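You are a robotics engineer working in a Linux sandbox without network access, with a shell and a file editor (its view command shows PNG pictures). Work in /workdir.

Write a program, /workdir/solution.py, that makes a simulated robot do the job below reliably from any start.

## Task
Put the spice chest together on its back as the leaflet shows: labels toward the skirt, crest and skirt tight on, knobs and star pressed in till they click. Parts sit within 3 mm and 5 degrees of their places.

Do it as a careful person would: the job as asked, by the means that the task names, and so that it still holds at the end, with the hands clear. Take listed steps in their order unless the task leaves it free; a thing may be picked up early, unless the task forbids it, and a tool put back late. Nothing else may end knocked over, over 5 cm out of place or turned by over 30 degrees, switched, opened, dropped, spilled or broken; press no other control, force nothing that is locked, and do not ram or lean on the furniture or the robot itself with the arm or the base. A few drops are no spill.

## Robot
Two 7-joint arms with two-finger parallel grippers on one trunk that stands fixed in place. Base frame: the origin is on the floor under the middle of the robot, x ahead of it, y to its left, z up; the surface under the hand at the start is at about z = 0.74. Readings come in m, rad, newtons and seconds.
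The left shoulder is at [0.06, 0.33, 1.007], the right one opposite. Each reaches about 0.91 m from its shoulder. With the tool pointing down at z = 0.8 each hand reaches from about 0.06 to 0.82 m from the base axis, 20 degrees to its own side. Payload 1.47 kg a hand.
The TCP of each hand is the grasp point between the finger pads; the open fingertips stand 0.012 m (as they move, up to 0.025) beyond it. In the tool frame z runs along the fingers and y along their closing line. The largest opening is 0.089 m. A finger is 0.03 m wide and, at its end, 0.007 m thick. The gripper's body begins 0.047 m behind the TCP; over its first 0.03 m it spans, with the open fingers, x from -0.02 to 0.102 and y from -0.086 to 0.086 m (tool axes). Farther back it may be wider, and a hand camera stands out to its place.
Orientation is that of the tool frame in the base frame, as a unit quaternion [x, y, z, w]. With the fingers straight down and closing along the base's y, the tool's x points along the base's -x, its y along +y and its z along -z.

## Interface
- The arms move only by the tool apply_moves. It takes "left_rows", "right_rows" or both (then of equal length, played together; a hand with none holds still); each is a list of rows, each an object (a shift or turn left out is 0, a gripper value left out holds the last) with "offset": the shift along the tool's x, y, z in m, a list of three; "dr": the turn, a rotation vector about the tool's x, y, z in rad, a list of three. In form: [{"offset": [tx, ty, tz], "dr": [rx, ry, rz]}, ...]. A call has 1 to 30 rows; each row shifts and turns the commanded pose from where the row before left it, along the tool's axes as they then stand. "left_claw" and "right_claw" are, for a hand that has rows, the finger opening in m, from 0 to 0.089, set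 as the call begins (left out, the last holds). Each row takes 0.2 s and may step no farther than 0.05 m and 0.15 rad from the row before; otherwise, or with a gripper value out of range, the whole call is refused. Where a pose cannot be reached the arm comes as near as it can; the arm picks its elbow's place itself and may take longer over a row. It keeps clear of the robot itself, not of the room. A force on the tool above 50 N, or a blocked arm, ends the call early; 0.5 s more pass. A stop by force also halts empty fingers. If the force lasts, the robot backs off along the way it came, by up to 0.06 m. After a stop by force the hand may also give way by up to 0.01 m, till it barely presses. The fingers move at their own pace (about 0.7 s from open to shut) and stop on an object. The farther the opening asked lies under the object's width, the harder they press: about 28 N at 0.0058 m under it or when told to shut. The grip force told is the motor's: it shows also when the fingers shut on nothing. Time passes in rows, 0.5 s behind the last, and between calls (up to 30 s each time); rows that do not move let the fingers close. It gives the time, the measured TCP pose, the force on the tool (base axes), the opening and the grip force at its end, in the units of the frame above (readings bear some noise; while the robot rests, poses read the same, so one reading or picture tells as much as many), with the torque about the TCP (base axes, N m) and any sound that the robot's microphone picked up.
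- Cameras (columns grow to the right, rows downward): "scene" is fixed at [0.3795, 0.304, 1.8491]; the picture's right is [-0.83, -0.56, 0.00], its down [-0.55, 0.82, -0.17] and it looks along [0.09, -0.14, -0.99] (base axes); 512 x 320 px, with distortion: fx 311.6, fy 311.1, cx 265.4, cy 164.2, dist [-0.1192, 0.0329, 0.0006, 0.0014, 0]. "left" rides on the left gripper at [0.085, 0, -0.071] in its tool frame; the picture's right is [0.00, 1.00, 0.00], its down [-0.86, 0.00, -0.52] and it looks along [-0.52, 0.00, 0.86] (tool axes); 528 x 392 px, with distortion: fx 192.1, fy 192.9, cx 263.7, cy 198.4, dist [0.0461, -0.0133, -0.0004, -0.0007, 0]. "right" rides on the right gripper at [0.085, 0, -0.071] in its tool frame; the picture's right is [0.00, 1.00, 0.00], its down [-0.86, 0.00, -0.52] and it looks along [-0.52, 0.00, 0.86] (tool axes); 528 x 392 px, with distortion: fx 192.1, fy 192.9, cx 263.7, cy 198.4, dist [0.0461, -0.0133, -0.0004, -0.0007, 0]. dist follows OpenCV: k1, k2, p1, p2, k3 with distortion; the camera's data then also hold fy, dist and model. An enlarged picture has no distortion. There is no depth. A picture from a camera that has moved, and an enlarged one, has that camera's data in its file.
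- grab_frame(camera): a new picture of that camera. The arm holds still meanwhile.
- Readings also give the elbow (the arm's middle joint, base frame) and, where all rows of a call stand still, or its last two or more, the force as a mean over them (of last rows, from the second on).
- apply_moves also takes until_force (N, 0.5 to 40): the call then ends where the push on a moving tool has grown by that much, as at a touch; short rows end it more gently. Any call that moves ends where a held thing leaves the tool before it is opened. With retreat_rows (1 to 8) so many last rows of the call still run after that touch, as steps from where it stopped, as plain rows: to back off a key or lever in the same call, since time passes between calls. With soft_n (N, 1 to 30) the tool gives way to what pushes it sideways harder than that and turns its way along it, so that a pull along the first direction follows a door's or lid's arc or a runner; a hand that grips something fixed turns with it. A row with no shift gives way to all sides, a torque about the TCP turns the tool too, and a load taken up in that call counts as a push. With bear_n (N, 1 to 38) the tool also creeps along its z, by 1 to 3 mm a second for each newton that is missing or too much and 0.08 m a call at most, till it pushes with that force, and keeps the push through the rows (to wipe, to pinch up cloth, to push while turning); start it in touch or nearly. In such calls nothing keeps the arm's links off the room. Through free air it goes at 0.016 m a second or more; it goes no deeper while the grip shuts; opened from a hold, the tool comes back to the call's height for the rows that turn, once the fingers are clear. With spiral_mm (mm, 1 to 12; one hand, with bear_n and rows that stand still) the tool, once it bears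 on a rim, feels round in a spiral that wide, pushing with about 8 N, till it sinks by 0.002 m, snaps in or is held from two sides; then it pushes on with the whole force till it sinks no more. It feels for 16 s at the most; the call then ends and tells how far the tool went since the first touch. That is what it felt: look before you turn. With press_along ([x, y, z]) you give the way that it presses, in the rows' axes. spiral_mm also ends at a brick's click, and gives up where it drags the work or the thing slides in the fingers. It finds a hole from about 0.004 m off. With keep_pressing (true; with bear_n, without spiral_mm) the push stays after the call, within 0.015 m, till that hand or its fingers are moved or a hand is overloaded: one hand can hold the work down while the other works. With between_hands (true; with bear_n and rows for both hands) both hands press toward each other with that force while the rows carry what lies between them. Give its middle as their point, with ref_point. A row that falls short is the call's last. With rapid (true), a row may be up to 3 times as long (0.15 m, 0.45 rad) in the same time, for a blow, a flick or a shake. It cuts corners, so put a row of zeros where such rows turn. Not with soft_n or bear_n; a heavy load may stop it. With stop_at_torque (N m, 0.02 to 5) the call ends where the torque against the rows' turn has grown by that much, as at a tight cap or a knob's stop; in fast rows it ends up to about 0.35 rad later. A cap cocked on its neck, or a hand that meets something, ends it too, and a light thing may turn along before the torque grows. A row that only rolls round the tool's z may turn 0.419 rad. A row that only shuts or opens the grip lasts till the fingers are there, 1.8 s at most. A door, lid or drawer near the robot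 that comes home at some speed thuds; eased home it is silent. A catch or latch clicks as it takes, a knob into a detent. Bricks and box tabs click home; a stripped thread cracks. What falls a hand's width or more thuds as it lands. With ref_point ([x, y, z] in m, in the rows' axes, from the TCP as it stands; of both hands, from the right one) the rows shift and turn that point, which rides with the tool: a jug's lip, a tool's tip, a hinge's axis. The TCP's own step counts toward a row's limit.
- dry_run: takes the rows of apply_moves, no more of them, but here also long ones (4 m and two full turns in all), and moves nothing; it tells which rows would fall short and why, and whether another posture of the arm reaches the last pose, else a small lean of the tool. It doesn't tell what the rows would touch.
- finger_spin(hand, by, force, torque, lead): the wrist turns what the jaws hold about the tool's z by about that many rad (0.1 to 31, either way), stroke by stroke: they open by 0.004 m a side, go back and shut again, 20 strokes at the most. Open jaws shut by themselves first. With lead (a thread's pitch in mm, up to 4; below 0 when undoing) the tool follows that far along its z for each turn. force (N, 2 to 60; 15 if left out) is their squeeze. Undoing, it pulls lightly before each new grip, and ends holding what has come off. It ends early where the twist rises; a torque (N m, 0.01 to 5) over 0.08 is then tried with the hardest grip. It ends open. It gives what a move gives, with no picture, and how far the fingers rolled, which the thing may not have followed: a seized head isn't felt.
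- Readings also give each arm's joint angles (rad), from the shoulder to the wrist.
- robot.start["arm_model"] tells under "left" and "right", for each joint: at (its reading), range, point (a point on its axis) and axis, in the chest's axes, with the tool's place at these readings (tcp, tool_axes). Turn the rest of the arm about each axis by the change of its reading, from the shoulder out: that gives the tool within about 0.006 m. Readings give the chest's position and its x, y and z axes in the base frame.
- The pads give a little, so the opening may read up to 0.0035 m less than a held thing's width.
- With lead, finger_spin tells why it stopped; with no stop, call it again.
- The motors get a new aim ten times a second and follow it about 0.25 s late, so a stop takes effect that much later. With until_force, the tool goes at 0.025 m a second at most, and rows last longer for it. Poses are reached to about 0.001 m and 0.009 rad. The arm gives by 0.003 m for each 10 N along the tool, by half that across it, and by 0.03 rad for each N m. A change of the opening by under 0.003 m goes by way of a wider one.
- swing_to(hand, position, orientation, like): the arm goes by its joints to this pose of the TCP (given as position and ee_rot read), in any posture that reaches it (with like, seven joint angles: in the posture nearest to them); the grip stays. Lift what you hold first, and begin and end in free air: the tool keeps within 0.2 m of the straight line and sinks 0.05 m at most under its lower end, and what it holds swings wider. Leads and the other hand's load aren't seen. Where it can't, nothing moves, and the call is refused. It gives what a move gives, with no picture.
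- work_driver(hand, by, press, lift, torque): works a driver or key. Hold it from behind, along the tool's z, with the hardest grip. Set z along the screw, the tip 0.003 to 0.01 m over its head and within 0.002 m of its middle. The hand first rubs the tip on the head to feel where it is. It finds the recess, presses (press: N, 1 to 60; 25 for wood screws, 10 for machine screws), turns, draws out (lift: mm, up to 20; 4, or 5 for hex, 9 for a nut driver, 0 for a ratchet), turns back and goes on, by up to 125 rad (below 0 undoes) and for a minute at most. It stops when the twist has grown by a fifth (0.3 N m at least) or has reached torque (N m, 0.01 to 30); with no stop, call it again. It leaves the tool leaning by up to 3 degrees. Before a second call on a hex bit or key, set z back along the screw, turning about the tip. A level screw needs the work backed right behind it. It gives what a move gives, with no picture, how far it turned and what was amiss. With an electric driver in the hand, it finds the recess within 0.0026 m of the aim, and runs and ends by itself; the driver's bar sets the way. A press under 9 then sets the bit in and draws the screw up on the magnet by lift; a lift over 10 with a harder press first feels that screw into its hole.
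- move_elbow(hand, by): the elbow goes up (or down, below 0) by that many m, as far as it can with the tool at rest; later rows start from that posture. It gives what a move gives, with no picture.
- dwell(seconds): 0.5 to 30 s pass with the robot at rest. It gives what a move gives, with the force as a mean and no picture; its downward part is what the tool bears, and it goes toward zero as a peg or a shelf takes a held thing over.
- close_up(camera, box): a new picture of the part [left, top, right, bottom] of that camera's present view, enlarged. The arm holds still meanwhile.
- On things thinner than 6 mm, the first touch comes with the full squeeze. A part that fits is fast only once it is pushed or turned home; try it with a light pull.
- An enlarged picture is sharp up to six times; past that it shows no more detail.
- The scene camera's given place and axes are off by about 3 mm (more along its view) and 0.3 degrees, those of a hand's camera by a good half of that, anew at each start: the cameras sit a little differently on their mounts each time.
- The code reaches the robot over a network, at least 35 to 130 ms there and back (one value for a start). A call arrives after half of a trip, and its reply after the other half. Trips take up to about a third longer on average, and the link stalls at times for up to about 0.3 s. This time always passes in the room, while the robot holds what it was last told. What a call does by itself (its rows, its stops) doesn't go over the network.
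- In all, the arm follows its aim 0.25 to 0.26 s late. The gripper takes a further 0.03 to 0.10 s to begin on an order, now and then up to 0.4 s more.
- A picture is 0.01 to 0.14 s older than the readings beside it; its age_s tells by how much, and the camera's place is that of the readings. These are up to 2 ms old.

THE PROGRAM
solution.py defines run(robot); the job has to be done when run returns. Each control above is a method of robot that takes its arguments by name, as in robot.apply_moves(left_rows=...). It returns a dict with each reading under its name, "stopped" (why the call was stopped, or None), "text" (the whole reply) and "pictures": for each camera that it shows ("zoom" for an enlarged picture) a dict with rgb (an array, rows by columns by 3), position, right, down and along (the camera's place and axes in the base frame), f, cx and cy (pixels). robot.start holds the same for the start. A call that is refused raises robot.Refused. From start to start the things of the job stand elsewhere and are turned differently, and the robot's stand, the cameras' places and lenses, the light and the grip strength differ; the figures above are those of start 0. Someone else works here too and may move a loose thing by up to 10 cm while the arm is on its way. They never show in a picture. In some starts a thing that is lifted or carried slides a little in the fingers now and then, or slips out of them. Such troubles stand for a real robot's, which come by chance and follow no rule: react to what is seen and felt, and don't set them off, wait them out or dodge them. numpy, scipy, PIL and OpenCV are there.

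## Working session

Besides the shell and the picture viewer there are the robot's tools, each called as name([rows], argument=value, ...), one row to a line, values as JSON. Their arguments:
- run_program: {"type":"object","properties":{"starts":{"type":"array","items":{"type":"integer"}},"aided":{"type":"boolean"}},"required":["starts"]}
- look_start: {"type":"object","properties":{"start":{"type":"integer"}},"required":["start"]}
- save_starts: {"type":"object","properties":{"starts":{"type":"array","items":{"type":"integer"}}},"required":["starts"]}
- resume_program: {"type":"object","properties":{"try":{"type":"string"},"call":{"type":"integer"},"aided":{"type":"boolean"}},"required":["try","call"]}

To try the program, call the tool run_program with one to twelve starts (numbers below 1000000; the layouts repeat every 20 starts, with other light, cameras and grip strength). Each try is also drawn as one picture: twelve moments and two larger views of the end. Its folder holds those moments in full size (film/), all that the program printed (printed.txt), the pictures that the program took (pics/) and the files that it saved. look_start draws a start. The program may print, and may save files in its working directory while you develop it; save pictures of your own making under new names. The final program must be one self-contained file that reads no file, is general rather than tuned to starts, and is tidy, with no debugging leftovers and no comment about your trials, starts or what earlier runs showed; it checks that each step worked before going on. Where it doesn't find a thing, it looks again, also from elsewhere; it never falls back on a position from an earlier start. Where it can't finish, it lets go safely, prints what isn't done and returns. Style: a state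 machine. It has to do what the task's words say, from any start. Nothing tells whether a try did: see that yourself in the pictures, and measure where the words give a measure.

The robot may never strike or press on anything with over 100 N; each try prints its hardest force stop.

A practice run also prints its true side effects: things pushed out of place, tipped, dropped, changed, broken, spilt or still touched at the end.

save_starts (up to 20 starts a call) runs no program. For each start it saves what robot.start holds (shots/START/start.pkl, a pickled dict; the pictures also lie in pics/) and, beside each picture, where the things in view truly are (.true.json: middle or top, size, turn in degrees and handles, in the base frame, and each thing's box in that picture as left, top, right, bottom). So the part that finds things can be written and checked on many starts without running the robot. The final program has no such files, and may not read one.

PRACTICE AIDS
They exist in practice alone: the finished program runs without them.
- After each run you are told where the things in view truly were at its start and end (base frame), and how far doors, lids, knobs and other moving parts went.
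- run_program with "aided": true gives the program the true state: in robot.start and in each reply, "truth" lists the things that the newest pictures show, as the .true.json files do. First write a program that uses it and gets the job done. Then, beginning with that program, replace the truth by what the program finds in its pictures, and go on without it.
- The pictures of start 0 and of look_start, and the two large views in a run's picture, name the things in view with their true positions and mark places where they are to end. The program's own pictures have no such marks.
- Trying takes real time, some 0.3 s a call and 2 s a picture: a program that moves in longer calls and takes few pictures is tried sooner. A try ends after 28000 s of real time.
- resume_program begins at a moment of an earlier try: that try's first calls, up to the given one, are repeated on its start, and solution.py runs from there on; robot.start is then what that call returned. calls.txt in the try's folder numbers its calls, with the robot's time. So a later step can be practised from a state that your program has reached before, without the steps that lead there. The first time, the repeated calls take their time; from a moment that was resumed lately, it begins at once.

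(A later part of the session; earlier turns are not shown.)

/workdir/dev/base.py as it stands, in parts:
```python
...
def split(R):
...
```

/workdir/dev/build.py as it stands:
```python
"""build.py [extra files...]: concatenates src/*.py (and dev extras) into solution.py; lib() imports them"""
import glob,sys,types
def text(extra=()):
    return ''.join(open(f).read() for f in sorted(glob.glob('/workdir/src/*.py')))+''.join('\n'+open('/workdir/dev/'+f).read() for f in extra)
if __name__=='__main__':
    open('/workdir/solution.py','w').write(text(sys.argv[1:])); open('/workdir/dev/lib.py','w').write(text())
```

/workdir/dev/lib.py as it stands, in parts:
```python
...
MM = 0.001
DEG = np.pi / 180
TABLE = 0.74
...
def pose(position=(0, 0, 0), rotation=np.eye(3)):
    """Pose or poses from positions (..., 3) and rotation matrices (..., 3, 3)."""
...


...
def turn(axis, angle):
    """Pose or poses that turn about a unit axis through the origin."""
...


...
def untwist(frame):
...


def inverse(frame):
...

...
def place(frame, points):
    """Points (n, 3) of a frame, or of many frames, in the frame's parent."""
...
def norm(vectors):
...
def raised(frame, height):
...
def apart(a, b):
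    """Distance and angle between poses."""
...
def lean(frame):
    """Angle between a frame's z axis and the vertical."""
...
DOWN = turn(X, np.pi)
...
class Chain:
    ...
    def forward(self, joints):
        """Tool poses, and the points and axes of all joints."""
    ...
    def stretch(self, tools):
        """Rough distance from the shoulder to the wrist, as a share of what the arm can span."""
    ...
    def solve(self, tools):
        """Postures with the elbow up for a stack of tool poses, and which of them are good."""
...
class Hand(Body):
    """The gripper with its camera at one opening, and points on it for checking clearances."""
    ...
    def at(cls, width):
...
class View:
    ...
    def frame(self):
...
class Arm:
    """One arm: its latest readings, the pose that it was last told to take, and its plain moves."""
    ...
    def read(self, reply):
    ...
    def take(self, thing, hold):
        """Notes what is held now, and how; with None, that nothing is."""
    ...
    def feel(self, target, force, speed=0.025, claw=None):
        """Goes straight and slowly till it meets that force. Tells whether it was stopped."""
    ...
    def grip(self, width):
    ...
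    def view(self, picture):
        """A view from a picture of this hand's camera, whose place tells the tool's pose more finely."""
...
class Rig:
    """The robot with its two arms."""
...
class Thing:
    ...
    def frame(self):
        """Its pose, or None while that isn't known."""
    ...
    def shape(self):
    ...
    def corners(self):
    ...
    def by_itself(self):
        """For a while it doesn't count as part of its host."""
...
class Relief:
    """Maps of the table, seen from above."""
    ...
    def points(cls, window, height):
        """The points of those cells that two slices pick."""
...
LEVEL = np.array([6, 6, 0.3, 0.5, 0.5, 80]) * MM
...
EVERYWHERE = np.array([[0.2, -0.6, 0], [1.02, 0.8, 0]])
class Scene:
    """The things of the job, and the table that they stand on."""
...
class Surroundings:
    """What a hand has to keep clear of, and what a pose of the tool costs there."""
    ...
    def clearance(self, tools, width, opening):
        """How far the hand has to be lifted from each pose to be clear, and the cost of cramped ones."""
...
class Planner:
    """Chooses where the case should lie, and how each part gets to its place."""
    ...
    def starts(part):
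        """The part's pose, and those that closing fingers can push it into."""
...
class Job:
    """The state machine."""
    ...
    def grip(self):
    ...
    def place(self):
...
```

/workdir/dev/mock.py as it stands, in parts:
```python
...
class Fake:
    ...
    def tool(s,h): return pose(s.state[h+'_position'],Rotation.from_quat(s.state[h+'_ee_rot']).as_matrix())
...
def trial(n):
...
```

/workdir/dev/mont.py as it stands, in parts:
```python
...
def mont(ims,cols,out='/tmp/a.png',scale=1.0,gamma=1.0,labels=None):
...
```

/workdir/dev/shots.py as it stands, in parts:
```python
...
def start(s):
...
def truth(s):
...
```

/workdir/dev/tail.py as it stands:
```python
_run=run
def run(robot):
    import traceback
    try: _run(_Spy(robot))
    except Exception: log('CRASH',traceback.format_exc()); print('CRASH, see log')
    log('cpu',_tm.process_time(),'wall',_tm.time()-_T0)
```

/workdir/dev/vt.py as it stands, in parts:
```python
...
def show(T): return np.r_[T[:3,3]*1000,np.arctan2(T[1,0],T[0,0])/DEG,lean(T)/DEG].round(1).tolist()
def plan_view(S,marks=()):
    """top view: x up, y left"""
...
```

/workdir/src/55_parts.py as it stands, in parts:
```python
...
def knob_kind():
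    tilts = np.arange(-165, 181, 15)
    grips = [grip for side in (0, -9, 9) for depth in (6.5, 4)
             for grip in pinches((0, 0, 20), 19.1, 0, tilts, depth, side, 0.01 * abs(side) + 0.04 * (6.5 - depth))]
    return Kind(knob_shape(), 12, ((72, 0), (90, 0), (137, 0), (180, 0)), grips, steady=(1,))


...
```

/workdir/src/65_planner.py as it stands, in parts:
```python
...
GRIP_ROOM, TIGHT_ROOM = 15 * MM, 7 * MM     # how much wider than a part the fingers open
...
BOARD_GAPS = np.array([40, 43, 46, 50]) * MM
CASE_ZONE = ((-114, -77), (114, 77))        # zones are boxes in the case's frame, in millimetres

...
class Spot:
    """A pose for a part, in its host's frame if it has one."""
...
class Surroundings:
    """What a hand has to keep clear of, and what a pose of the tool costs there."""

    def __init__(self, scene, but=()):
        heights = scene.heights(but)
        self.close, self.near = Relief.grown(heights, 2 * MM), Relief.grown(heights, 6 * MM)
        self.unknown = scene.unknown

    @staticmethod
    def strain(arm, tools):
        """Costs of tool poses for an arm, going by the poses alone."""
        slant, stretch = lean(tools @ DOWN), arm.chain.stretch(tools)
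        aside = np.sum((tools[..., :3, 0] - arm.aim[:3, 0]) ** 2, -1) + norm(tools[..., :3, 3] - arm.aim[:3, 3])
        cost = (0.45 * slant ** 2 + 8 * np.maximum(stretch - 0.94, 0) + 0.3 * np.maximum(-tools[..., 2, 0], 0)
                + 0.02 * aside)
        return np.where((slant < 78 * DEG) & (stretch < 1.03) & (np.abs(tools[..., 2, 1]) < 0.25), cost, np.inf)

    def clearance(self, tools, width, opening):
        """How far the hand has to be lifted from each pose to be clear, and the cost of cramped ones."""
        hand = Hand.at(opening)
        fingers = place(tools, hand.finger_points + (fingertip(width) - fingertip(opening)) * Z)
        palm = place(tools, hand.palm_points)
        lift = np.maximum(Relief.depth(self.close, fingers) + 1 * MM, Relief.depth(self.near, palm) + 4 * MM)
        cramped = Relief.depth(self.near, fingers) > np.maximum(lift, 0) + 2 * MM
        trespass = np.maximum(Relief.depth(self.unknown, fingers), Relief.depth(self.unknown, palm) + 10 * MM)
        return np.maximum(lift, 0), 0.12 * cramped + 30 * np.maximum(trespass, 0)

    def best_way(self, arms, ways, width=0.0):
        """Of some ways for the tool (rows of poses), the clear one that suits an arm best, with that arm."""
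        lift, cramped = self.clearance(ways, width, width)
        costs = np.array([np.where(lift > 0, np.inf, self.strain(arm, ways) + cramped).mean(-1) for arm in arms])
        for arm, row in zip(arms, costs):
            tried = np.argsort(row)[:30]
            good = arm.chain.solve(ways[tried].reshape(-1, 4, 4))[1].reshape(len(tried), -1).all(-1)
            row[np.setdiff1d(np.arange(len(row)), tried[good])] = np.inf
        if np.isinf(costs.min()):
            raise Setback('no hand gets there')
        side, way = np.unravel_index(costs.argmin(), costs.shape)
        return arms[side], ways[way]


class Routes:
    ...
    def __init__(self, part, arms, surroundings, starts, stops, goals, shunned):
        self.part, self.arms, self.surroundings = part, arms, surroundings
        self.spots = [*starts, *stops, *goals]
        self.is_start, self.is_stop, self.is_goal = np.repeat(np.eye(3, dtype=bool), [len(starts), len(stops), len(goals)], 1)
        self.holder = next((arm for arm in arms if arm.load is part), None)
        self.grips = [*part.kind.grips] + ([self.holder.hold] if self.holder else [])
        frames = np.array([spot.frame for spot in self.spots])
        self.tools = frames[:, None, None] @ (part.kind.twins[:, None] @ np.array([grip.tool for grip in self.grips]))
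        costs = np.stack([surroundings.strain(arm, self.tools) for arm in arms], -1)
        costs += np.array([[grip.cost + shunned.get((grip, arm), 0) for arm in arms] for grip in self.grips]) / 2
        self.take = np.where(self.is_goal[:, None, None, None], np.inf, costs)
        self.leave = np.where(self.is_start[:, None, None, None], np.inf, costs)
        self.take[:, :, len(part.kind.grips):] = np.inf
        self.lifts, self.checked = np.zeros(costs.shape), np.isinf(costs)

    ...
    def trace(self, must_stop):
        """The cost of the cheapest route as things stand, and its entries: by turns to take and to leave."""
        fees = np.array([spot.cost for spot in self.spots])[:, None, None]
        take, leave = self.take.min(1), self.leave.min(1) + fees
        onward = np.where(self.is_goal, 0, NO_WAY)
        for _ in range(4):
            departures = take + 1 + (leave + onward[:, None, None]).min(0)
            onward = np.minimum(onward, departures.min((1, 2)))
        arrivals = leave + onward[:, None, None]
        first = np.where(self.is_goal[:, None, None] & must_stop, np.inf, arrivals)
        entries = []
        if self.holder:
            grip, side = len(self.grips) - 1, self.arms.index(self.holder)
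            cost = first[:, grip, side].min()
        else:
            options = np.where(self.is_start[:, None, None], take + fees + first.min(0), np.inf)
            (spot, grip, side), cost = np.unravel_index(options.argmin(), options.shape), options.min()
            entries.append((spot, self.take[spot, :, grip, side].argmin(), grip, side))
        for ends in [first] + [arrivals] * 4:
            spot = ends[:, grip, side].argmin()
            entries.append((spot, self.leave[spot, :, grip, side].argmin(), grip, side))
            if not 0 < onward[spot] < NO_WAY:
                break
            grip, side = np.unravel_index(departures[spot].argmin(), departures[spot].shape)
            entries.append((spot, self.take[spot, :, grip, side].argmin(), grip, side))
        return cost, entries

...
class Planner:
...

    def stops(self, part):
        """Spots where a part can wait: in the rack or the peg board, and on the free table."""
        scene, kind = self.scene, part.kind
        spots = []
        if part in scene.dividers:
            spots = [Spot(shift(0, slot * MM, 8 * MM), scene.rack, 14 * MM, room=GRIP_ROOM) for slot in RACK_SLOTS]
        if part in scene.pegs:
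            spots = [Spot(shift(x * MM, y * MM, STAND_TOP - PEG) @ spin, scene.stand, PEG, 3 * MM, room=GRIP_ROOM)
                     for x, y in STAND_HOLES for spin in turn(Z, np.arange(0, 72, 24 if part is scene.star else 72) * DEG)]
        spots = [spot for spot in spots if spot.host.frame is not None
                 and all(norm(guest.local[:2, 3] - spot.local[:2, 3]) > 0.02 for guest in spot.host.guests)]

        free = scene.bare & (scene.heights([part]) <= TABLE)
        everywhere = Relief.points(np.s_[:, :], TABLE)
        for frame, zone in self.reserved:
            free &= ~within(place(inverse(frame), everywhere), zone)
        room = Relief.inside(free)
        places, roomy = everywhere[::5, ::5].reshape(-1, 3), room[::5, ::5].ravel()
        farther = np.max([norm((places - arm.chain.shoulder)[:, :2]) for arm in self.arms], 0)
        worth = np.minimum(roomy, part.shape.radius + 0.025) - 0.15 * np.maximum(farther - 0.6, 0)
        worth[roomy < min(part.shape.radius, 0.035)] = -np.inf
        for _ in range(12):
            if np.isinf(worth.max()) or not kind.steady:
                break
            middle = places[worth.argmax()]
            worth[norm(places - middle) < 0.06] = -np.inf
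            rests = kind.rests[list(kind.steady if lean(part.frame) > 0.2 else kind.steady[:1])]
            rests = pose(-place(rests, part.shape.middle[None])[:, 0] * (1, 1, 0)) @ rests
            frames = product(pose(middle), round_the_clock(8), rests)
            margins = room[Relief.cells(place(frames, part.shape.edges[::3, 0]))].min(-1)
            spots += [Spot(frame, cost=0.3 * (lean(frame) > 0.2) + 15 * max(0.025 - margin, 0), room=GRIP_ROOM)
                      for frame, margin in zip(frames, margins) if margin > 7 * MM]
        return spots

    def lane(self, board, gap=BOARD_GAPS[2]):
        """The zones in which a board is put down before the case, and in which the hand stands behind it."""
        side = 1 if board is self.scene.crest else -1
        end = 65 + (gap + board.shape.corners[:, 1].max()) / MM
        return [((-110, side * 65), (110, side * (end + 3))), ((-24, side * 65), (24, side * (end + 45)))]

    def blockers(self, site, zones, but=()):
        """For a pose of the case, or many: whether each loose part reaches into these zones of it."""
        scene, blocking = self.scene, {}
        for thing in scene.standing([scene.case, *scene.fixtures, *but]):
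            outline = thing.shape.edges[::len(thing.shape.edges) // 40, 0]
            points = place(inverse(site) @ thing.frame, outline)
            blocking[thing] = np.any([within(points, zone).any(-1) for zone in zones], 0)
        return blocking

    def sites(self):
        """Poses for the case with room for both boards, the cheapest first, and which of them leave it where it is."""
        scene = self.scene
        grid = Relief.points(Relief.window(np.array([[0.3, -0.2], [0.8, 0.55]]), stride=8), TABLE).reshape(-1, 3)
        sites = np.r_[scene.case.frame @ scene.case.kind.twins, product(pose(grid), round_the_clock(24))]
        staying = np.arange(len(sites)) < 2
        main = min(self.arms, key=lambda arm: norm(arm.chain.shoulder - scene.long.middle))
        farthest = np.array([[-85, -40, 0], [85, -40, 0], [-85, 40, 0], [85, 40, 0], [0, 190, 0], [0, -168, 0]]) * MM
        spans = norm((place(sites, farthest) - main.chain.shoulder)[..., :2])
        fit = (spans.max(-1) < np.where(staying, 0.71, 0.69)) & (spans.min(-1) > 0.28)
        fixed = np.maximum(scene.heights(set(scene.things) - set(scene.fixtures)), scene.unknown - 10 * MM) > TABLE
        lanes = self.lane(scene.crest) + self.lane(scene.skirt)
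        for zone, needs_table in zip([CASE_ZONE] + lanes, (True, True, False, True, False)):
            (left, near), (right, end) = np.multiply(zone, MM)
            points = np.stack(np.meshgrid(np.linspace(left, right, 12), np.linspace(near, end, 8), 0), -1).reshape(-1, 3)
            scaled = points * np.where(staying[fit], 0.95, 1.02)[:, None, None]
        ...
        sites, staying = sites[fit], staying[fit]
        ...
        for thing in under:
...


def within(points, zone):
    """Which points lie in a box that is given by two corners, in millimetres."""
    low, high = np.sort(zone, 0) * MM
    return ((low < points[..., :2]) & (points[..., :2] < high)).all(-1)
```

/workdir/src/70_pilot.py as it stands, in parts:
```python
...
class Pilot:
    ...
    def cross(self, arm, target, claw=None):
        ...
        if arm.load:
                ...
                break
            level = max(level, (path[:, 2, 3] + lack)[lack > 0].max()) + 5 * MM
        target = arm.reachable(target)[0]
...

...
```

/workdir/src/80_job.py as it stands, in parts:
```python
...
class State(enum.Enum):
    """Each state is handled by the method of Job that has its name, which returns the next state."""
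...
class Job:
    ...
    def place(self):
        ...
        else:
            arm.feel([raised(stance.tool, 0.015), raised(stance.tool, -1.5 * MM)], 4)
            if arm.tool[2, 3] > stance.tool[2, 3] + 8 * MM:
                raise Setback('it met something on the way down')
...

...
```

View /tmp/a.png

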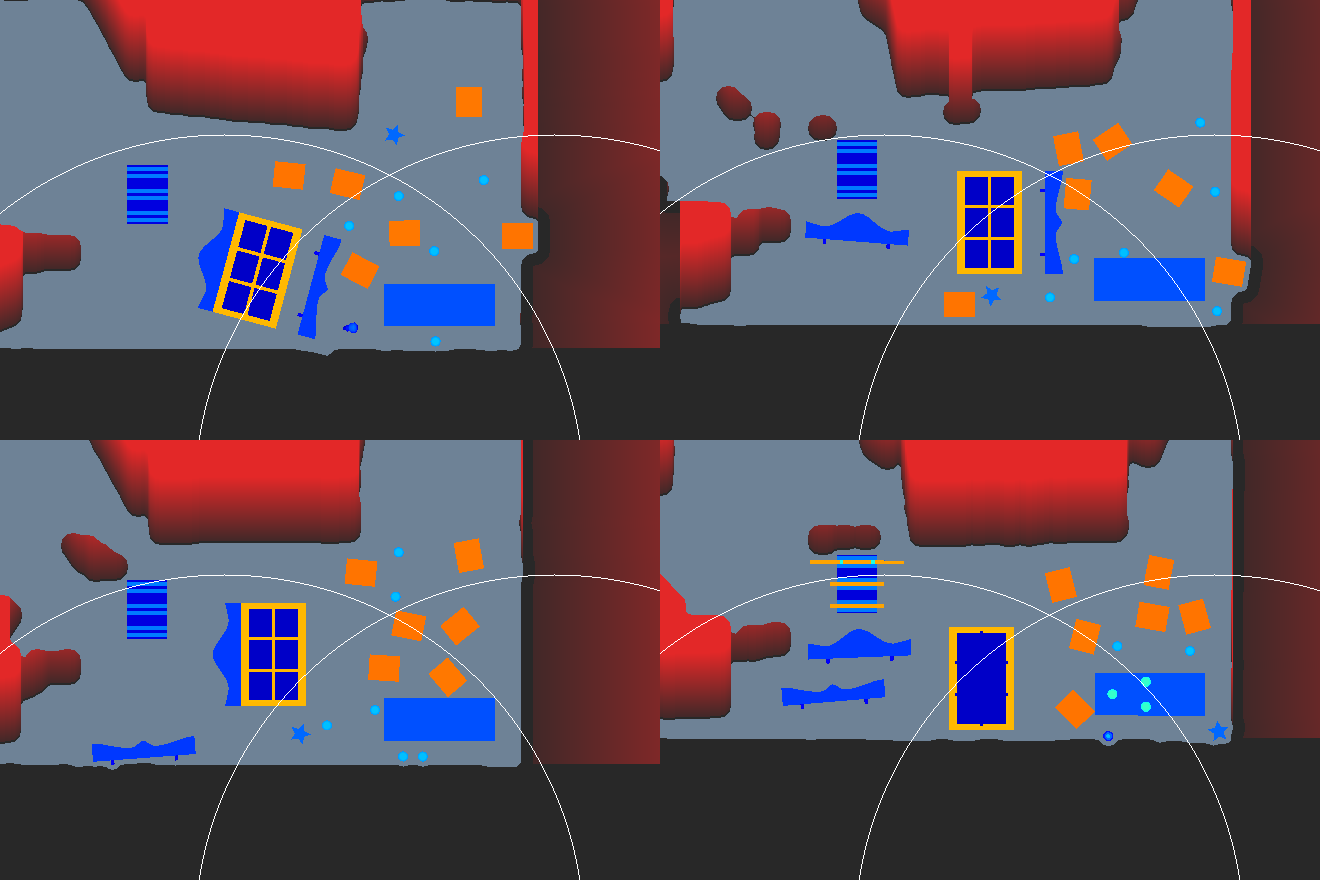

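```bash
cd /workdir/dev && cat > m8.py <<'EOF'
from mock import *
Job.PATIENCE=0
J=trial(8); S=J.scene; part=S.long
with part.by_itself(): U=Surroundings(S,[part])
arm=J.rig.left
for sp in Planner.starts(part):
    T=sp.frame@part.kind.twins[0]@np.array([g.tool for g in part.kind.grips])
    q,good=arm.chain.solve(T); pts=arm.chain.forward(q)[1]
    print(round(lean(sp.frame)/DEG),np.round(arm.chain.stretch(T),3)[[1,4]],norm(pts[:,4]-arm.chain.shoulder).round(3)[[1,4]],good*1,[x.round(3)[[1,4]] for x in U.clearance(T,.006,.006+sp.room)])
print(arm.chain.limits, q[1].round(2))
J=trial(4); S=J.scene
for k in S.knobs: print(k in J.done, show(k.frame))
print([(t['centre'],t['tilt']) for t in truth(4) if 'knob' in t['name']])
mont([plan_view(S)],1)
EOF
timeout 500 python -u m8.py | cut -c1-250
```

```text
long divider: there is no way to move it
Not done: long divider, short divider, short divider, crest, skirt, red drawer, yellow drawer, green drawer, blue drawer, cream drawer, brown drawer, star, knob, knob, knob, knob, knob, knob
8 time 155 calls 66 pics 29 cpu {'CHOOSE': 3, 'APPROACH': 3, 'CARRY': 3}
   knob*:l knob*:r <15>knob*:l15 case:l
0 [1.053 1.053] [0.639 0.639] [0 0 0 0 0 0] [array([0., 0.]), array([0., 0.])]
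0 [1.053 1.053] [0.639 0.639] [0 0 0 0 0 0] [array([0., 0.]), array([0., 0.])]
9 [1.128 1.128] [0.645 0.645] [0 0 0 0 0 0] [array([0., 0.]), array([0.61, 0.61])]
6 [1.103 1.103] [0.643 0.643] [0 0 0 0 0 0] [array([0., 0.]), array([0.324, 0.324])]
3 [1.078 1.078] [0.639 0.639] [0 0 0 0 0 0] [array([0., 0.]), array([0., 0.])]
3 [1.028 1.028] [0.648 0.648] [0 0 0 0 0 0] [array([0., 0.]), array([0., 0.])]
6 [1.004 1.004] [0.641 0.641] [0 0 0 0 0 0] [array([0., 0.]), array([0., 0.])]
9 [0.98 0.98] [0.625 0.625] [1 1 1 1 1 1] [array([0.001, 0.001]), array([0.12, 0.12])]
[[-3.05433 -2.02458 -3.05433 -0.05236 -3.05433 -1.65806 -3.05433]
 [ 3.05433  2.05949  3.05433  3.15905  3.05433  3.10669  3.05433]] [-0.08  1.06  0.    0.94  0.01  0.98 -1.66]
knob: there is no way to move it
Not done: knob
4 time 620 calls 277 pics 116 cpu {'CHOOSE': 10, 'APPROACH': 6, 'CARRY': 6, 'PRESS': 4}
   green*:l case:l long:l short:l short:l skirt:l crest:l <15>blue:l15^4 <15>brown:r15^4 green:l^1 red:r^0 <30>cream:r30^20 <15>yellow:r15^16 </0.8>star:l knob:l knob:l knob:l knob:r <30>knob:r30^3
False [667.7, 61.4, 749.7, 148.0, 90.0]
True [603.4, 182.5, 806.0, -0.0, 0.0]
True [476.6, 129.5, 806.0, -120.0, 0.0]
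True [476.6, 182.5, 806.0, -60.0, 0.0]
True [540.0, 129.5, 806.0, -120.0, 0.0]
True [603.4, 129.5, 806.0, -120.0, 0.0]
[([0.574, -0.098, 0.754], 0), ([0.428, -0.298, 0.754], 0), ([0.502, -0.043, 0.754], 0), ([0.592, -0.018, 0.754], 0)]
```

View /tmp/a.png

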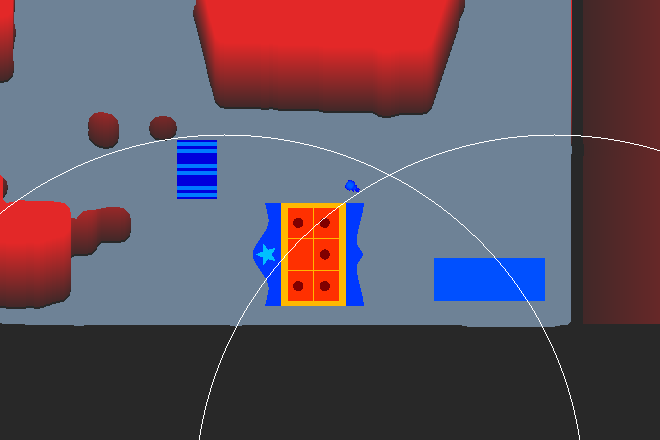

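```bash
cd /workdir && python - <<'EOF'
import re
p='src/65_planner.py'; s=open(p).read()
old=s[s.index("    @staticmethod\n    def starts(part):"):s.index("    def stops(self, part):")]
new='''    @staticmethod
    def starts(part):
        """The part's pose, and those that closing fingers can push it into."""
        axis, most = part.kind.give if lean(part.frame) < 0.2 else (part.frame[2, :3], 30)
        pivot = pose(part.shape.middle)
        return [Spot(part.frame @ pivot @ turn(axis, share * most * DEG) @ inverse(pivot),
                     cost=cost + 0.2 * (share != 0) + 0.6 * abs(share), room=room + 0.045 * abs(share) * most * DEG)
                for share in (np.linspace(-1, 1, 7) if most else [0])
                for room, cost in ((GRIP_ROOM, 0), (TIGHT_ROOM, 0.2))]

'''
s=s.replace(old,new)
s=s.replace('''CASE_ZONE = ((-114, -77), (114, 77))        # zones are boxes in the case's frame, in millimetres''','''CASE_ZONE = ((-114, -77, -9), (114, 77, 99))    # zones are boxes in the case's frame, in millimetres''')
old=s[s.index("    def lane(self"):s.index("    def blockers(")]
new='''    def lane(self, board, gap=BOARD_GAPS[2]):
        """The zones in which a board is put down before the case, and in which fingers and knuckles stand behind it."""
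        side = 1 if board is self.scene.crest else -1
        end = 65 + (gap + board.shape.corners[:, 1].max()) / MM
        return [((-half, side * 65, floor), (half, side * (end + behind), 99))
                for half, behind, floor in ((110, 3, -9), (26, 45, -9), (58, 58, 38))]

'''
s=s.replace(old,new)
s=s.replace('''        everywhere = Relief.points(np.s_[:, :], TABLE)
        for frame, zone in self.reserved:
            free &= ~within(place(inverse(frame), everywhere), zone)
''','''        everywhere = Relief.points(np.s_[:, :], TABLE)
        for frame, zone in self.reserved:
            free &= ~within(place(inverse(raised(frame, -part.shape.corners[:, 2].max())), everywhere), zone)
''')
s=s.replace('''        for zone, needs_table in zip([CASE_ZONE] + lanes, (True, True, False, True, False)):
            (left, near), (right, end) = np.multiply(zone, MM)
''','''        for zone, needs_table in zip([CASE_ZONE, *lanes[::3], *lanes[1::3]], (True, True, True, False, False)):
            (left, near, _), (right, end, _) = np.multiply(zone, MM)
''')
s=s.replace("return ((low < points[..., :2]) & (points[..., :2] < high)).all(-1)","return ((low < points) & (points < high)).all(-1)")
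open(p,'w').write(s)
EOF
python dev/build.py; cd dev; cat > m8.py <<'EOF'
from mock import *
Job.PATIENCE=0
_p=Job.plan
def plan(s):
    t0=time.process_time(); r=_p(s); c=s.stance
    if s.part in s.scene.knobs: print('  plan',s.rig.robot.now,round(time.process_time()-t0,1),show(s.part.frame),c and (c.arm.side,round(c.cost,2),show(c.tool@DOWN),c.spot.host and c.spot.host.name))
    s.n=getattr(s,'n',0)+(s.part in s.scene.knobs)
    if s.n>32: raise RuntimeError
    return r
Job.plan=plan
J=trial(10); S=J.scene
EOF
timeout 300 python -u m8.py | cut -c1-250 | tail -24
```

```text
  plan APPROACH 0.2 [390.4, 24.7, 750.0, -30.1, 0.0] ('left', np.float64(0.01), [390.4, 24.7, 788.5, 119.9, 0.0], None)
  plan CARRY 0.2 [390.4, 24.7, 772.0, 119.9, 0.0] ('left', np.float64(0.0), [497.6, 215.2, 844.5, 120.0, 0.0], 'yellow drawer')
  plan CARRY 0.1 [497.6, 215.2, 842.0, 120.0, 0.0] ('left', np.float64(0.0), [497.6, 215.2, 844.5, 120.0, 0.0], 'yellow drawer')
  plan CHOOSE 0.3 [462.8, -51.2, 740.1, -0.5, 0.0] ('left', np.float64(0.03), [462.8, -51.2, 778.6, 179.5, 0.0], None)
  plan APPROACH 0.2 [462.8, -51.2, 740.1, -0.5, 0.0] ('left', np.float64(0.01), [462.8, -51.2, 778.6, 179.5, 0.0], None)
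  plan CARRY 0.1 [462.8, -51.2, 762.1, 179.5, 0.0] ('left', np.float64(0.01), [543.5, 188.7, 844.5, 180.0, 0.0], 'cream drawer')
  plan CARRY 0.1 [543.5, 188.7, 842.0, 180.0, 0.0] ('left', np.float64(0.0), [543.5, 188.7, 844.5, 180.0, 0.0], 'cream drawer')
  plan CHOOSE 0.2 [454.2, -102.1, 740.0, -8.0, 0.0] ('left', np.float64(0.1), [463.1, -103.4, 778.5, 172.0, 0.0], None)
  plan APPROACH 0.2 [454.2, -102.1, 740.0, -8.0, 0.0] ('left', np.float64(0.1), [463.1, -103.4, 778.5, 172.0, 0.0], None)
  plan CARRY 0.2 [454.2, -102.1, 762.0, 172.0, 0.0] ('left', np.float64(0.01), [583.0, 239.2, 844.5, 150.0, 0.0], 'brown drawer')
  plan CARRY 0.1 [575.2, 243.7, 842.0, 150.0, 0.0] ('left', np.float64(0.0), [583.0, 239.2, 844.5, 150.0, 0.0], 'brown drawer')
  plan CHOOSE 16.0 [326.6, -150.9, 764.5, -90.7, 137.0] ('left', np.float64(2.72), [303.4, -150.6, 768.1, 179.3, 2.0], None)
  plan APPROACH 17.5 [326.6, -150.9, 764.5, -90.7, 137.0] ('left', np.float64(2.72), [303.4, -150.6, 768.1, 179.3, 2.0], None)
  plan CARRY 11.6 [326.6, -150.9, 786.5, -0.7, 137.0] ('left', np.float64(2.61), [475.3, -94.7, 766.9, 45.0, 63.0], None)
  plan CARRY 12.6 [470.6, -99.4, 772.3, 45.0, 72.0] ('left', np.float64(2.57), [484.7, -85.3, 766.9, -135.0, 63.0], None)
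  plan CARRY 11.6 [470.6, -99.4, 772.3, 45.0, 72.0] ('left', np.float64(2.57), [484.7, -85.3, 766.9, -135.0, 63.0], None)
  plan CARRY 9.7 [489.4, -80.6, 772.3, -135.0, 72.0] ('left', np.float64(2.57), [475.3, -94.7, 766.9, 45.0, 63.0], None)
  plan CARRY 10.1 [489.4, -80.6, 772.3, -135.0, 72.0] ('left', np.float64(2.57), [475.3, -94.7, 766.9, 45.0, 63.0], None)
  plan CARRY 11.4 [470.6, -99.4, 772.3, 45.0, 72.0] ('left', np.float64(2.57), [484.7, -85.3, 766.9, -135.0, 63.0], None)
  plan CARRY 9.7 [470.6, -99.4, 772.3, 45.0, 72.0] ('left', np.float64(2.57), [484.7, -85.3, 766.9, -135.0, 63.0], None)
10 time 673 calls 292 pics 123 cpu {'CHOOSE': 23, 'APPROACH': 25, 'CARRY': 86, 'PRESS': 5}
   case:l long:l short:l short:l skirt:l knob*:l crest:l blue:r^0 green:l^1 yellow:l^0 <30>cream:l30^20 <15>red:r15^16 brown:l^13 star:l knob:l knob:l knob:l knob:l knob:l <2>
   ! CARRY knob swing left hits 50.9 unknown 32.4
   ! CARRY knob swing left hits 50.9 unknown 32.4Traceback (most recent call last):
  File "/workdir/dev/lib.py", line 1772, in run
    state = getattr(self, state.name.lower())()
  File "/workdir/dev/mock.py", line 68, in wrapper
    try: return f()
                ~^^
  File "/workdir/dev/lib.py", line 2021, in carry
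    if not self.plan():
           ~~~~~~~~~^^
  File "/workdir/dev/m8.py", line 8, in plan
    if s.n>32: raise RuntimeError
               ^^^^^^^^^^^^^^^^^^
RuntimeError
```

```bash
cd /workdir && python - <<'EOF'
p='src/65_planner.py'; s=open(p).read()
def rep(a,b):
    global s
    assert a in s,a
    s=s.replace(a,b)
rep('''        aside = np.sum((tools[..., :3, 0] - arm.aim[:3, 0]) ** 2, -1) + norm(tools[..., :3, 3] - arm.aim[:3, 3])
        cost = (0.45 * slant ** 2 + 8 * np.maximum(stretch - 0.94, 0) + 0.3 * np.maximum(-tools[..., 2, 0], 0)
                + 0.02 * aside)
        return np.where((slant < 78 * DEG) & (stretch < 1.03) & (np.abs(tools[..., 2, 1]) < 0.25), cost, np.inf)
''','''        cost = 0.35 * slant ** 2 + 0.4 * slant ** 4 + 8 * np.maximum(stretch - 0.94, 0)
        cost += 0.3 * np.maximum(-tools[..., 2, 0], 0)
        return np.where((slant < 78 * DEG) & (stretch < 1.03) & (np.abs(tools[..., 2, 1]) < 0.25), cost, np.inf)

    @staticmethod
    def detour(arm, tools):
        """Small costs for poses that are far from where the tool is now."""
        distance, angle = apart(tools, arm.aim)
        return 0.02 * (distance + angle) + 0.05 * ((distance > 0.12) | (angle > 0.2))
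''')
rep('''        costs = np.array([np.where(lift > 0, np.inf, self.strain(arm, ways) + cramped).mean(-1) for arm in arms])
''','''        cramped[lift > 0] = np.inf
        costs = np.array([(self.strain(arm, ways) + self.detour(arm, ways) + cramped).mean(-1) for arm in arms])
''')
rep('''        self.take = np.where(self.is_goal''','''        corners = np.array([Hand.extremes(grip.width) for grip in self.grips])
        lowest = np.einsum('stgj,gpj->stgp', self.tools[..., 2, :3], corners).min(-1) + self.tools[..., 2, 3]
        costs[lowest < TABLE] = np.inf
        self.detours = np.stack([surroundings.detour(arm, self.tools) for arm in arms], -1)
        self.take = np.where(self.is_goal''')
rep('''        self.lifts, self.checked =''','''        self.take[self.is_start] += self.detours[self.is_start]
        self.lifts, self.checked =''')
rep('''            cost = first[:, grip, side].min()
''','''            options = self.leave[:, :, grip, side] + self.detours[:, :, grip, side] + (first - leave)[:, grip, side, None]
''') if False else None
open(p,'w').write(s)
EOF
grep -n "def trace" -A34 src/65_planner.py | head -5
```

```text
145:    def trace(self, must_stop):
146-        """The cost of the cheapest route as things stand, and its entries: by turns to take and to leave."""
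147-        fees = np.array([spot.cost for spot in self.spots])[:, None, None]
148-        take, leave = self.take.min(1), self.leave.min(1) + fees
149-        onward = np.where(self.is_goal, 0, NO_WAY)
```

```bash
cd /workdir && python - <<'EOF'
p='src/65_planner.py'; s=open(p).read()
def rep(a,b):
    global s
    assert a in s,a
    s=s.replace(a,b)
old=s[s.index("        costs += np.array([[grip.cost + shunned"):s.index("        self.lifts, self.checked =")]
rep(old,'''        for i, grip in enumerate(self.grips):
            costs[:, :, i] += np.array([grip.cost + shunned.get((grip, arm), 0) for arm in arms]) / 2
            costs[:, :, i][place(self.tools[:, :, i], Hand.at(grip.width).corners)[..., 2].min(-1) < TABLE] = np.inf
        detours = np.stack([surroundings.detour(arm, self.tools) for arm in arms], -1)
        is_start, is_goal = self.is_start[:, None, None, None], self.is_goal[:, None, None, None]
        is_held = np.arange(len(self.grips))[:, None] >= len(part.kind.grips)
        self.take = np.where(is_goal | is_held, np.inf, costs + detours * is_start)
        self.leave = np.where(is_start, np.inf, costs + detours * is_held)
''')
open(p,'w').write(s)
p='src/70_pilot.py'; s=open(p).read()
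rep("level = max(level, (path[:, 2, 3] + lack)[lack > 0].max()) + 5 * MM",
    "level = max((path[:, 2, 3] + lack)[lack > 0].max(), path[[0, -1], 2, 3].min() + lack.max()) + 5 * MM")
open(p,'w').write(s)
EOF
python dev/build.py; cd dev; (timeout 400 python -u mock.py 0,1,2,3,4,5 > /tmp/m1.txt 2>&1 & timeout 400 python -u mock.py 6,7,8,9,14,10 > /tmp/m2.txt 2>&1; wait; cat /tmp/m1.txt /tmp/m2.txt | grep -v "^The spice" | sed 's/cpu.*//' | cut -c1-420 | uniq -c | cut -c5-)
```

```text
  1 0 time 683 calls 306 pics 129 
  1    case:l long:l short:l short:l crest:l skirt:l red:l^0 <15>blue:l15^16 <15/0.4>cream:l15^16 brown:r^1 <15>yellow:r15^16 <45>green:r45^22 star:l knob:l knob:l knob:l knob:l knob:l <2>knob*:r63 <57>knob:l15^2
  1 1 time 698 calls 311 pics 129 
  1    <15>red*:l15 case:l <15>long:l15 short:l short:l crest:l skirt:l red:l^1 blue:l^0 <15>green:l15^4 brown:l^0 <30>cream:l30^20 <15>yellow:l15^16 star:l knob:l <30>knob:l30^3 <15>knob:l15 <30>knob:r30^3 <30>knob:r30^3 knob:l
  1 2 time 727 calls 318 pics 132 
  1    case:l long:l short:l short:l skirt:l green*:l crest:l blue:l^1 green:l^1 red:l^12 brown:r^1 <15>yellow:r15^4 <30>cream:r30^20 <30>star*:r9 <15>star:l15^0 knob:l <57>knob:l15 <15>knob:r15 knob:l knob:l <30>knob:r30^3
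  1 3 time 680 calls 298 pics 126 
  1    case:l long:l short:l short:l skirt:l crest:l green:l^1 blue:l^0 <15>red:r15^16 cream:r^1 <30>yellow:r30^20 brown:r^12 star:l knob:r <15>knob:r15 knob:r <15>knob:r15 <15>knob:r15 <15>knob:r15
  1 4 time 721 calls 324 pics 132 
  1    green*:l case:l long:l short:l short:l skirt:l crest:l <15>blue:l15^4 <15>brown:r15^4 green:l^1 red:r^0 <30>cream:r30^20 <15>yellow:r15^16 </0.8>star:l </0.8>knob*:l18 <57>knob:r15^2 knob:r knob:r knob:l <15>knob:r15 <30>knob:r30^3
  1 5 time 709 calls 317 pics 134 
  1    star*:l case:l <15>long:l15 short:l short:l crest:l skirt:l <15>green:l15^4 blue:l^0 brown:l^1 <45/0.6>red:r45^10 <15>yellow:l15^4 <45/0.4>cream:r45^22 star:l knob:l knob:l <2>knob*:l63 <57>knob:l15^2 <30>knob:l30^3 <15>knob:l15 knob:l
  1 6 time 665 calls 301 pics 129 
  1    long:l short:l short:l crest:l red*:l skirt:l green:l^1 blue:l^1 red:l^1 <30>brown:l30^20 <15>yellow*:r15 yellow:l^1 <15>cream:l15^16 <15>star:l15^0 <15>knob:l15 knob:l knob:l <30>knob:l30^3 <57>knob:l15^2 knob:l
  1 7 time 755 calls 336 pics 137 
  1    star*:l case:l long:l short:l short:l red*:l skirt:l crest:l red:l^1 blue:r^1 <30>green:r30^8 <15>cream*:r15 cream:r^1 <15>brown:r15^16 <15>yellow:r15^16 star:l knob:l knob:l <30>knob:r30 <15>knob:r15 <15>knob:r15 <15>knob:r15^2
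 15 knob: there is no way to move it
  1 Not done: knob
  1 8 time 882 calls 387 pics 168 
  1    knob*:l knob*:r case:l <9/0.8>long:l short:l short:l <15>knob*:l15 crest:l green*:l <15>brown*:l15 skirt:l brown:l^1 <30>blue:r30^8 green:l^1 red:r^1 <15>cream*:r15 cream:r^0 yellow:r^13 star*:r29 <28>star:l knob:l knob:r knob:r <15>knob:r15 <15>knob:r15
  1 9 time 667 calls 297 pics 129 
  1    case:l <15>long:l15 short:l short:l crest:l skirt:l blue:l^0 <30>brown:l30^8 <15>red:l15^4 yellow:l^1 <30>cream:l30^20 <30>green*:r30 green:l^13 star:l knob:l knob:l <15>knob:l15 <15>knob:l15 <45>knob:r45 knob:l
  1 14 time 714 calls 315 pics 129 
  1    case:l long:l short:l short:l crest:l skirt:l <30>red:l30^8 brown:l^1 <15>yellow:l15^4 <15>cream:r15^16 blue:r^13 <30>green*:r30 green:l^13 star:l knob:l <15>knob:r15 knob:l <15>knob:r15 <15>knob:r15^2 knob:l
  1 10 time 721 calls 319 pics 134 
  1    case:l long:l short:l short:l skirt:l knob*:l crest:l blue:r^0 green:l^1 yellow:l^0 <30>cream:l30^20 <15>red:r15^16 brown:l^13 star:l knob:l knob:l knob:l knob:l knob:l <2>knob*:l63 <57>knob:l15^2
```

```bash
cd /workdir && sed -i 's/grips, steady=(1,))/grips, steady=(1, 2, 3))/' src/55_parts.py && python - <<'EOF'
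p='/workdir/src/65_planner.py'; s=open(p).read()
a='''            spots += [Spot(frame, cost=0.3 * (lean(frame) > 0.2) + 15 * max(0.025 - margin, 0), room=GRIP_ROOM)
                      for frame, margin in zip(frames, margins) if margin > 7 * MM]
'''
b='''            spots += [Spot(frame, drop=4 * MM * (part in scene.pegs), room=GRIP_ROOM,
                           cost=0.3 * (lean(frame) > 0.2) + 15 * max(0.025 - margin, 0))
                      for frame, margin in zip(frames, margins) if margin > 7 * MM]
'''
assert a in s; s=s.replace(a,b); open(p,'w').write(s)
p='/workdir/src/80_job.py'; s=open(p).read()
a='''            arm.feel([raised(stance.tool, 0.015), raised(stance.tool, -1.5 * MM)], 4)
'''
b='''            arm.feel([raised(stance.tool, 0.015), raised(stance.tool, stance.lift - 1.5 * MM)], 4)
'''
assert a in s; s=s.replace(a,b); open(p,'w').write(s)
EOF
cat > dev/dbg.py <<'EOF'
# ---- development instrumentation (not part of the final program)
import pickle as _pk, time as _tm
_LOG=open('log.txt','w'); _T0=_tm.time(); _N=[0,0.0,0]; _J=[None]; _TRUTH=[None]
def _f(x):
    if isinstance(x,np.ndarray): return '('+' '.join(f'{v:.1f}' for v in x.ravel())+')'
    return f'{x:.2f}' if isinstance(x,(float,np.floating)) else str(x)
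def log(*a): print(f'[{_N[1]:4.0f} c{_N[2]}]',*map(_f,a),file=_LOG,flush=True)
def _show(T): return None if T is None else np.r_[T[:3,3]*1000,np.arctan2(T[1,0],T[0,0])/DEG,lean(T)/DEG]
def _delta(A,B): return untwist(inverse(A)@B)*np.r_[[1000]*3,[1/DEG]*3]
_call=Rig.call
def _logged(self,control,**k):
    r=_call(self,control,**k); _N[1]=r['time']; _N[2]+=1
    extra=[l for l in r['text'].split('\n') if l.strip() and not l.startswith(('time','left_','right_','chest','left joints','right joints'))]
    h='left' if 'left_rows' in k or k.get('hand')=='left' else 'right'
    if r['stopped'] or extra or 'until_force' in k or k.get(h+'_claw')==0:
        a=getattr(self,h); st=_J[0].stance
        log('    .',control[:5],h[0],len(k.get(h+'_rows',[])),(r['stopped'] or '')[:70],[e[:110] for e in extra if not r['stopped'] or r['stopped'] not in e] or '','F',a.force,'T',a.torque*10,'w',a.width*1000,
            'off',(a.tool[:3,3]-st.tool[:3,3])*1000 if st and (st.spot.host is None or st.spot.host.frame is not None) else '')
    return r
Rig.call=_logged
def _state():
    S=_J[0].scene; return [(t.local,t.host and S.things.index(t.host),t.held) for t in S.things]
_view=Arm.view
def _saved(self,picture):
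    v=_view(self,picture); _N[0]+=1; _N[2]+=1; v.id=_N[0]
    d=dict(picture); d['rgb']=cv2.imencode('.png',picture['rgb'])[1]; d['cam']=self.side; d['truth']=_TRUTH[0]; d['time']=_N[1]; d['lens']=(self.lens.error,self.lens.table); d['things']=_state()
    d['state']={a.side+k:x for a in self.rig.arms for k,x in (('_grip_width',a.width),('_position',a.tool[:3,3]),('_ee_rot',Rotation.from_matrix(a.tool[:3,:3]).as_quat()))}
    _pk.dump(d,open(f'v{_N[0]:03d}.pkl','wb')); return v
Arm.view=_saved
_refit=Scene.refit
def _refit_logged(self,thing,views,frame=None,slack=LEVEL):
    f=_refit(self,thing,views,frame,slack)
    if frame is None and (len(views)<3 or not(f and f.good)): log('    fit',thing.name,'v',views[-1].id,*(('ok' if f.good else 'BAD',f.outline,f.colour,_delta(thing.frame,f.frame)) if f else ('UNSEEN',)))
    return f
Scene.refit=_refit_logged
_inhand=Scene.fit_in_hand
def _inhand_logged(self,thing,view,tool):
    f=_inhand(self,thing,view,tool); log('    hand',thing.name,'v',view.id,'ok' if f.good else 'BAD',f.outline,f.colour,_delta(thing.frame,f.frame),'lean',lean(f.frame)/DEG); return f
Scene.fit_in_hand=_inhand_logged
_ident=Scene.identify
def _ident_logged(self,thing,views):
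    a=thing.frame; r=_ident(self,thing,views)
    if r and (apart(a,thing.frame)[0]>.004 or apart(a,thing.frame)[1]>.15): log('    now',thing.name,_show(thing.frame))
    return r
Scene.identify=_ident_logged
_review=Scene.review
def _review_logged(self,views,region=EVERYWHERE):
    a=[t.local for t in self.things]; _review(self,views,region)
    for t,b in zip(self.things,a):
        if t.host is None and (b is None or t.local is None or apart(b,t.local)[0]>.004): log('    found',t.name,_show(t.local))
Scene.review=_review_logged
_note=Job.note
def _note_logged(self,setback,state):
    log('SETBACK',self.part and self.part.name,':',setback); self.setbacks[self.part]+=1
    return state if self.setbacks[self.part]<=_PATIENCE and _N[1]<_LIMIT else State.STOP
Job.note=_note_logged; _PATIENCE=6; _LIMIT=1500
def _wrap(name):
    f=getattr(Job,name)
    def g(self):
        _J[0]=self; st=self.stance; t0=_tm.process_time()
        if name in('approach','carry','press','push','search','survey','inspect','recover','stop'): log(name.upper(),self.part and self.part.name)
        if name in('grip','place'): log(name.upper(),self.part.name,st.arm.side[0],'tool',_show(st.tool@DOWN),'lift',st.lift*1000,'open',st.opening*1000,'cost',st.cost,st.spot.host.name if st.spot.host else 'table','GOAL'*(st.spot in self.goals))
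        try: return f(self)
        finally:
            if _tm.process_time()-t0>6: log('    cpu',name,_tm.process_time()-t0)
            if name=='survey': _pk.dump({'frames':[t.local for t in self.scene.things],'bare':self.scene.bare,'unknown':self.scene.unknown},open(f'scene{self.surveys}.pkl','wb'))
    setattr(Job,name,g)
for _s in State: _wrap(_s.name.lower())
class _Spy:
    """records the truth of aided runs beside the views"""
    def __init__(s,r): s._r=r; s.start=r.start; s.Refused=r.Refused; _pk.dump({k:v for k,v in r.start.items()},open('start.pkl','wb'))
    def __getattr__(s,n):
        f=getattr(s._r,n)
        def g(**k):
            r=f(**k)
            if 'truth' in r and r.get('pictures'): _TRUTH[0]=r['truth']
            return r
        return g
EOF
python dev/build.py dbg.py tail.py; cd dev; timeout 500 python -u mock.py 8 v | cut -c1-400; df -h /workdir | tail -1
```

```text
    SURVEY None 1.4
    CARRY knob 1.4
    APPROACH knob 1.0
    CARRY knob 1.4
    CARRY knob 1.5
    CARRY green drawer 1.0
    CHOOSE star 2.7
    APPROACH star 2.3
    CARRY star 2.7
    PRESS knob 1.1
    CHOOSE knob 15.9
    APPROACH knob 12.6
    CARRY knob 19.2
    CHOOSE knob 7.0
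    APPROACH knob 7.0
    CARRY knob 10.6
    CHOOSE knob 1.5
    APPROACH knob 2.0
The spice chest is put together.
8 time 886 calls 406 pics 159 cpu {'CHOOSE': 36, 'APPROACH': 36, 'GRIP': 2, 'CARRY': 47, 'PLACE': 3, 'PRESS': 5}
   knob*:l knob*:r case:l <9/0.8>long:l short:l short:l <15>knob*:l15 crest:l green*:l <15>brown*:l15 skirt:l brown:l^1 <30>blue:r30^8 green:l^1 red:r^1 <15>cream*:r15 cream:r^0 yellow:r^13 star*:r29 <28>star:l knob:l knob:r <30>knob*:r13^1 <2>knob*:l63 <57>knob:r15^2 <15>knob:r15 <15>knob:r15 <15>knob:r15
/dev/vda        252G  2.0G   80G   3% /
```

run_program(starts=[3], aided=true)

```text
start 3: the program ran to its end; ended at 785 s after 401 calls; force stops 0; side effects: none; picture: runs/015_start3/film.png
truly, at the start (base frame, m): black spice chest case middle [0.607, 0.179, 0.771], turned 41.0 degrees; long slotted divider middle [0.704, 0.435, 0.776], turned -90.0 degrees; short slotted divider middle [0.616, 0.435, 0.776], turned -90.0 degrees; short slotted divider middle [0.66, 0.435, 0.776], turned -90.0 degrees; red spice drawer middle [0.723, -0.139, 0.774], turned -148.0 degrees; yellow spice drawer middle [0.82, -0.151, 0.774], turned -147.0 degrees; green spice drawer middle [0.6, -0.01, 0.774], turned 15.0 degrees; blue spice drawer middle [0.507, -0.095, 0.774], turned -90.0 degrees; cream spice drawer middle [0.621, -0.235, 0.774], turned 144.0 degrees; brown spice drawer middle [0.501, -0.307, 0.774], turned 177.0 degrees; arched crest board middle [0.47, 0.455, 0.748], turned -108.0 degrees; scalloped skirt board middle [0.37, 0.147, 0.748], turned -108.0 degrees; wooden drawer knob middle [0.699, -0.064, 0.754], turned 77.0 degrees; wooden drawer knob middle [0.404, -0.283, 0.754], turned -28.0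 degrees; wooden drawer knob middle [0.388, -0.204, 0.754], turned 75.0 degrees; wooden drawer knob middle [0.515, 0.018, 0.754], turned -37.0 degrees
truly, at the end (base frame, m): black spice chest case middle [0.513, 0.153, 0.771], turned 89.0 degrees; long slotted divider middle [0.513, 0.153, 0.774], turned -91.0 degrees; short slotted divider middle [0.513, 0.122, 0.774], turned -1.0 degrees; short slotted divider middle [0.513, 0.185, 0.774], turned 180.0 degrees; red spice drawer middle [0.723, -0.139, 0.774], turned -148.0 degrees; yellow spice drawer middle [0.82, -0.151, 0.774], turned -147.0 degrees; green spice drawer middle [0.6, -0.01, 0.774], turned 15.0 degrees; blue spice drawer middle [0.507, -0.095, 0.774], turned -90.0 degrees; cream spice drawer middle [0.621, -0.235, 0.774], turned 144.0 degrees; brown spice drawer middle [0.501, -0.307, 0.774], turned 177.0 degrees; arched crest board middle [0.47, 0.455, 0.748], turned -108.0 degrees; scalloped skirt board middle [0.641, 0.151, 0.748], turned -91.0 degrees; wooden drawer knob middle [0.699, -0.064, 0.754], turned 77.0 degrees; wooden drawer knob middle [0.404, -0.283, 0.754], turned -28.0 degrees; wooden drawer knob middle [0.388, -0.204, 0.754], turned 75.0 degrees; wooden drawer knob middle [0.515, 0.018, 0.754], turned -37.0 degrees
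Not done: crest, skirt, red drawer, yellow drawer, green drawer, blue drawer, cream drawer, brown drawer, star, knob, knob, knob, knob, knob, knob
```

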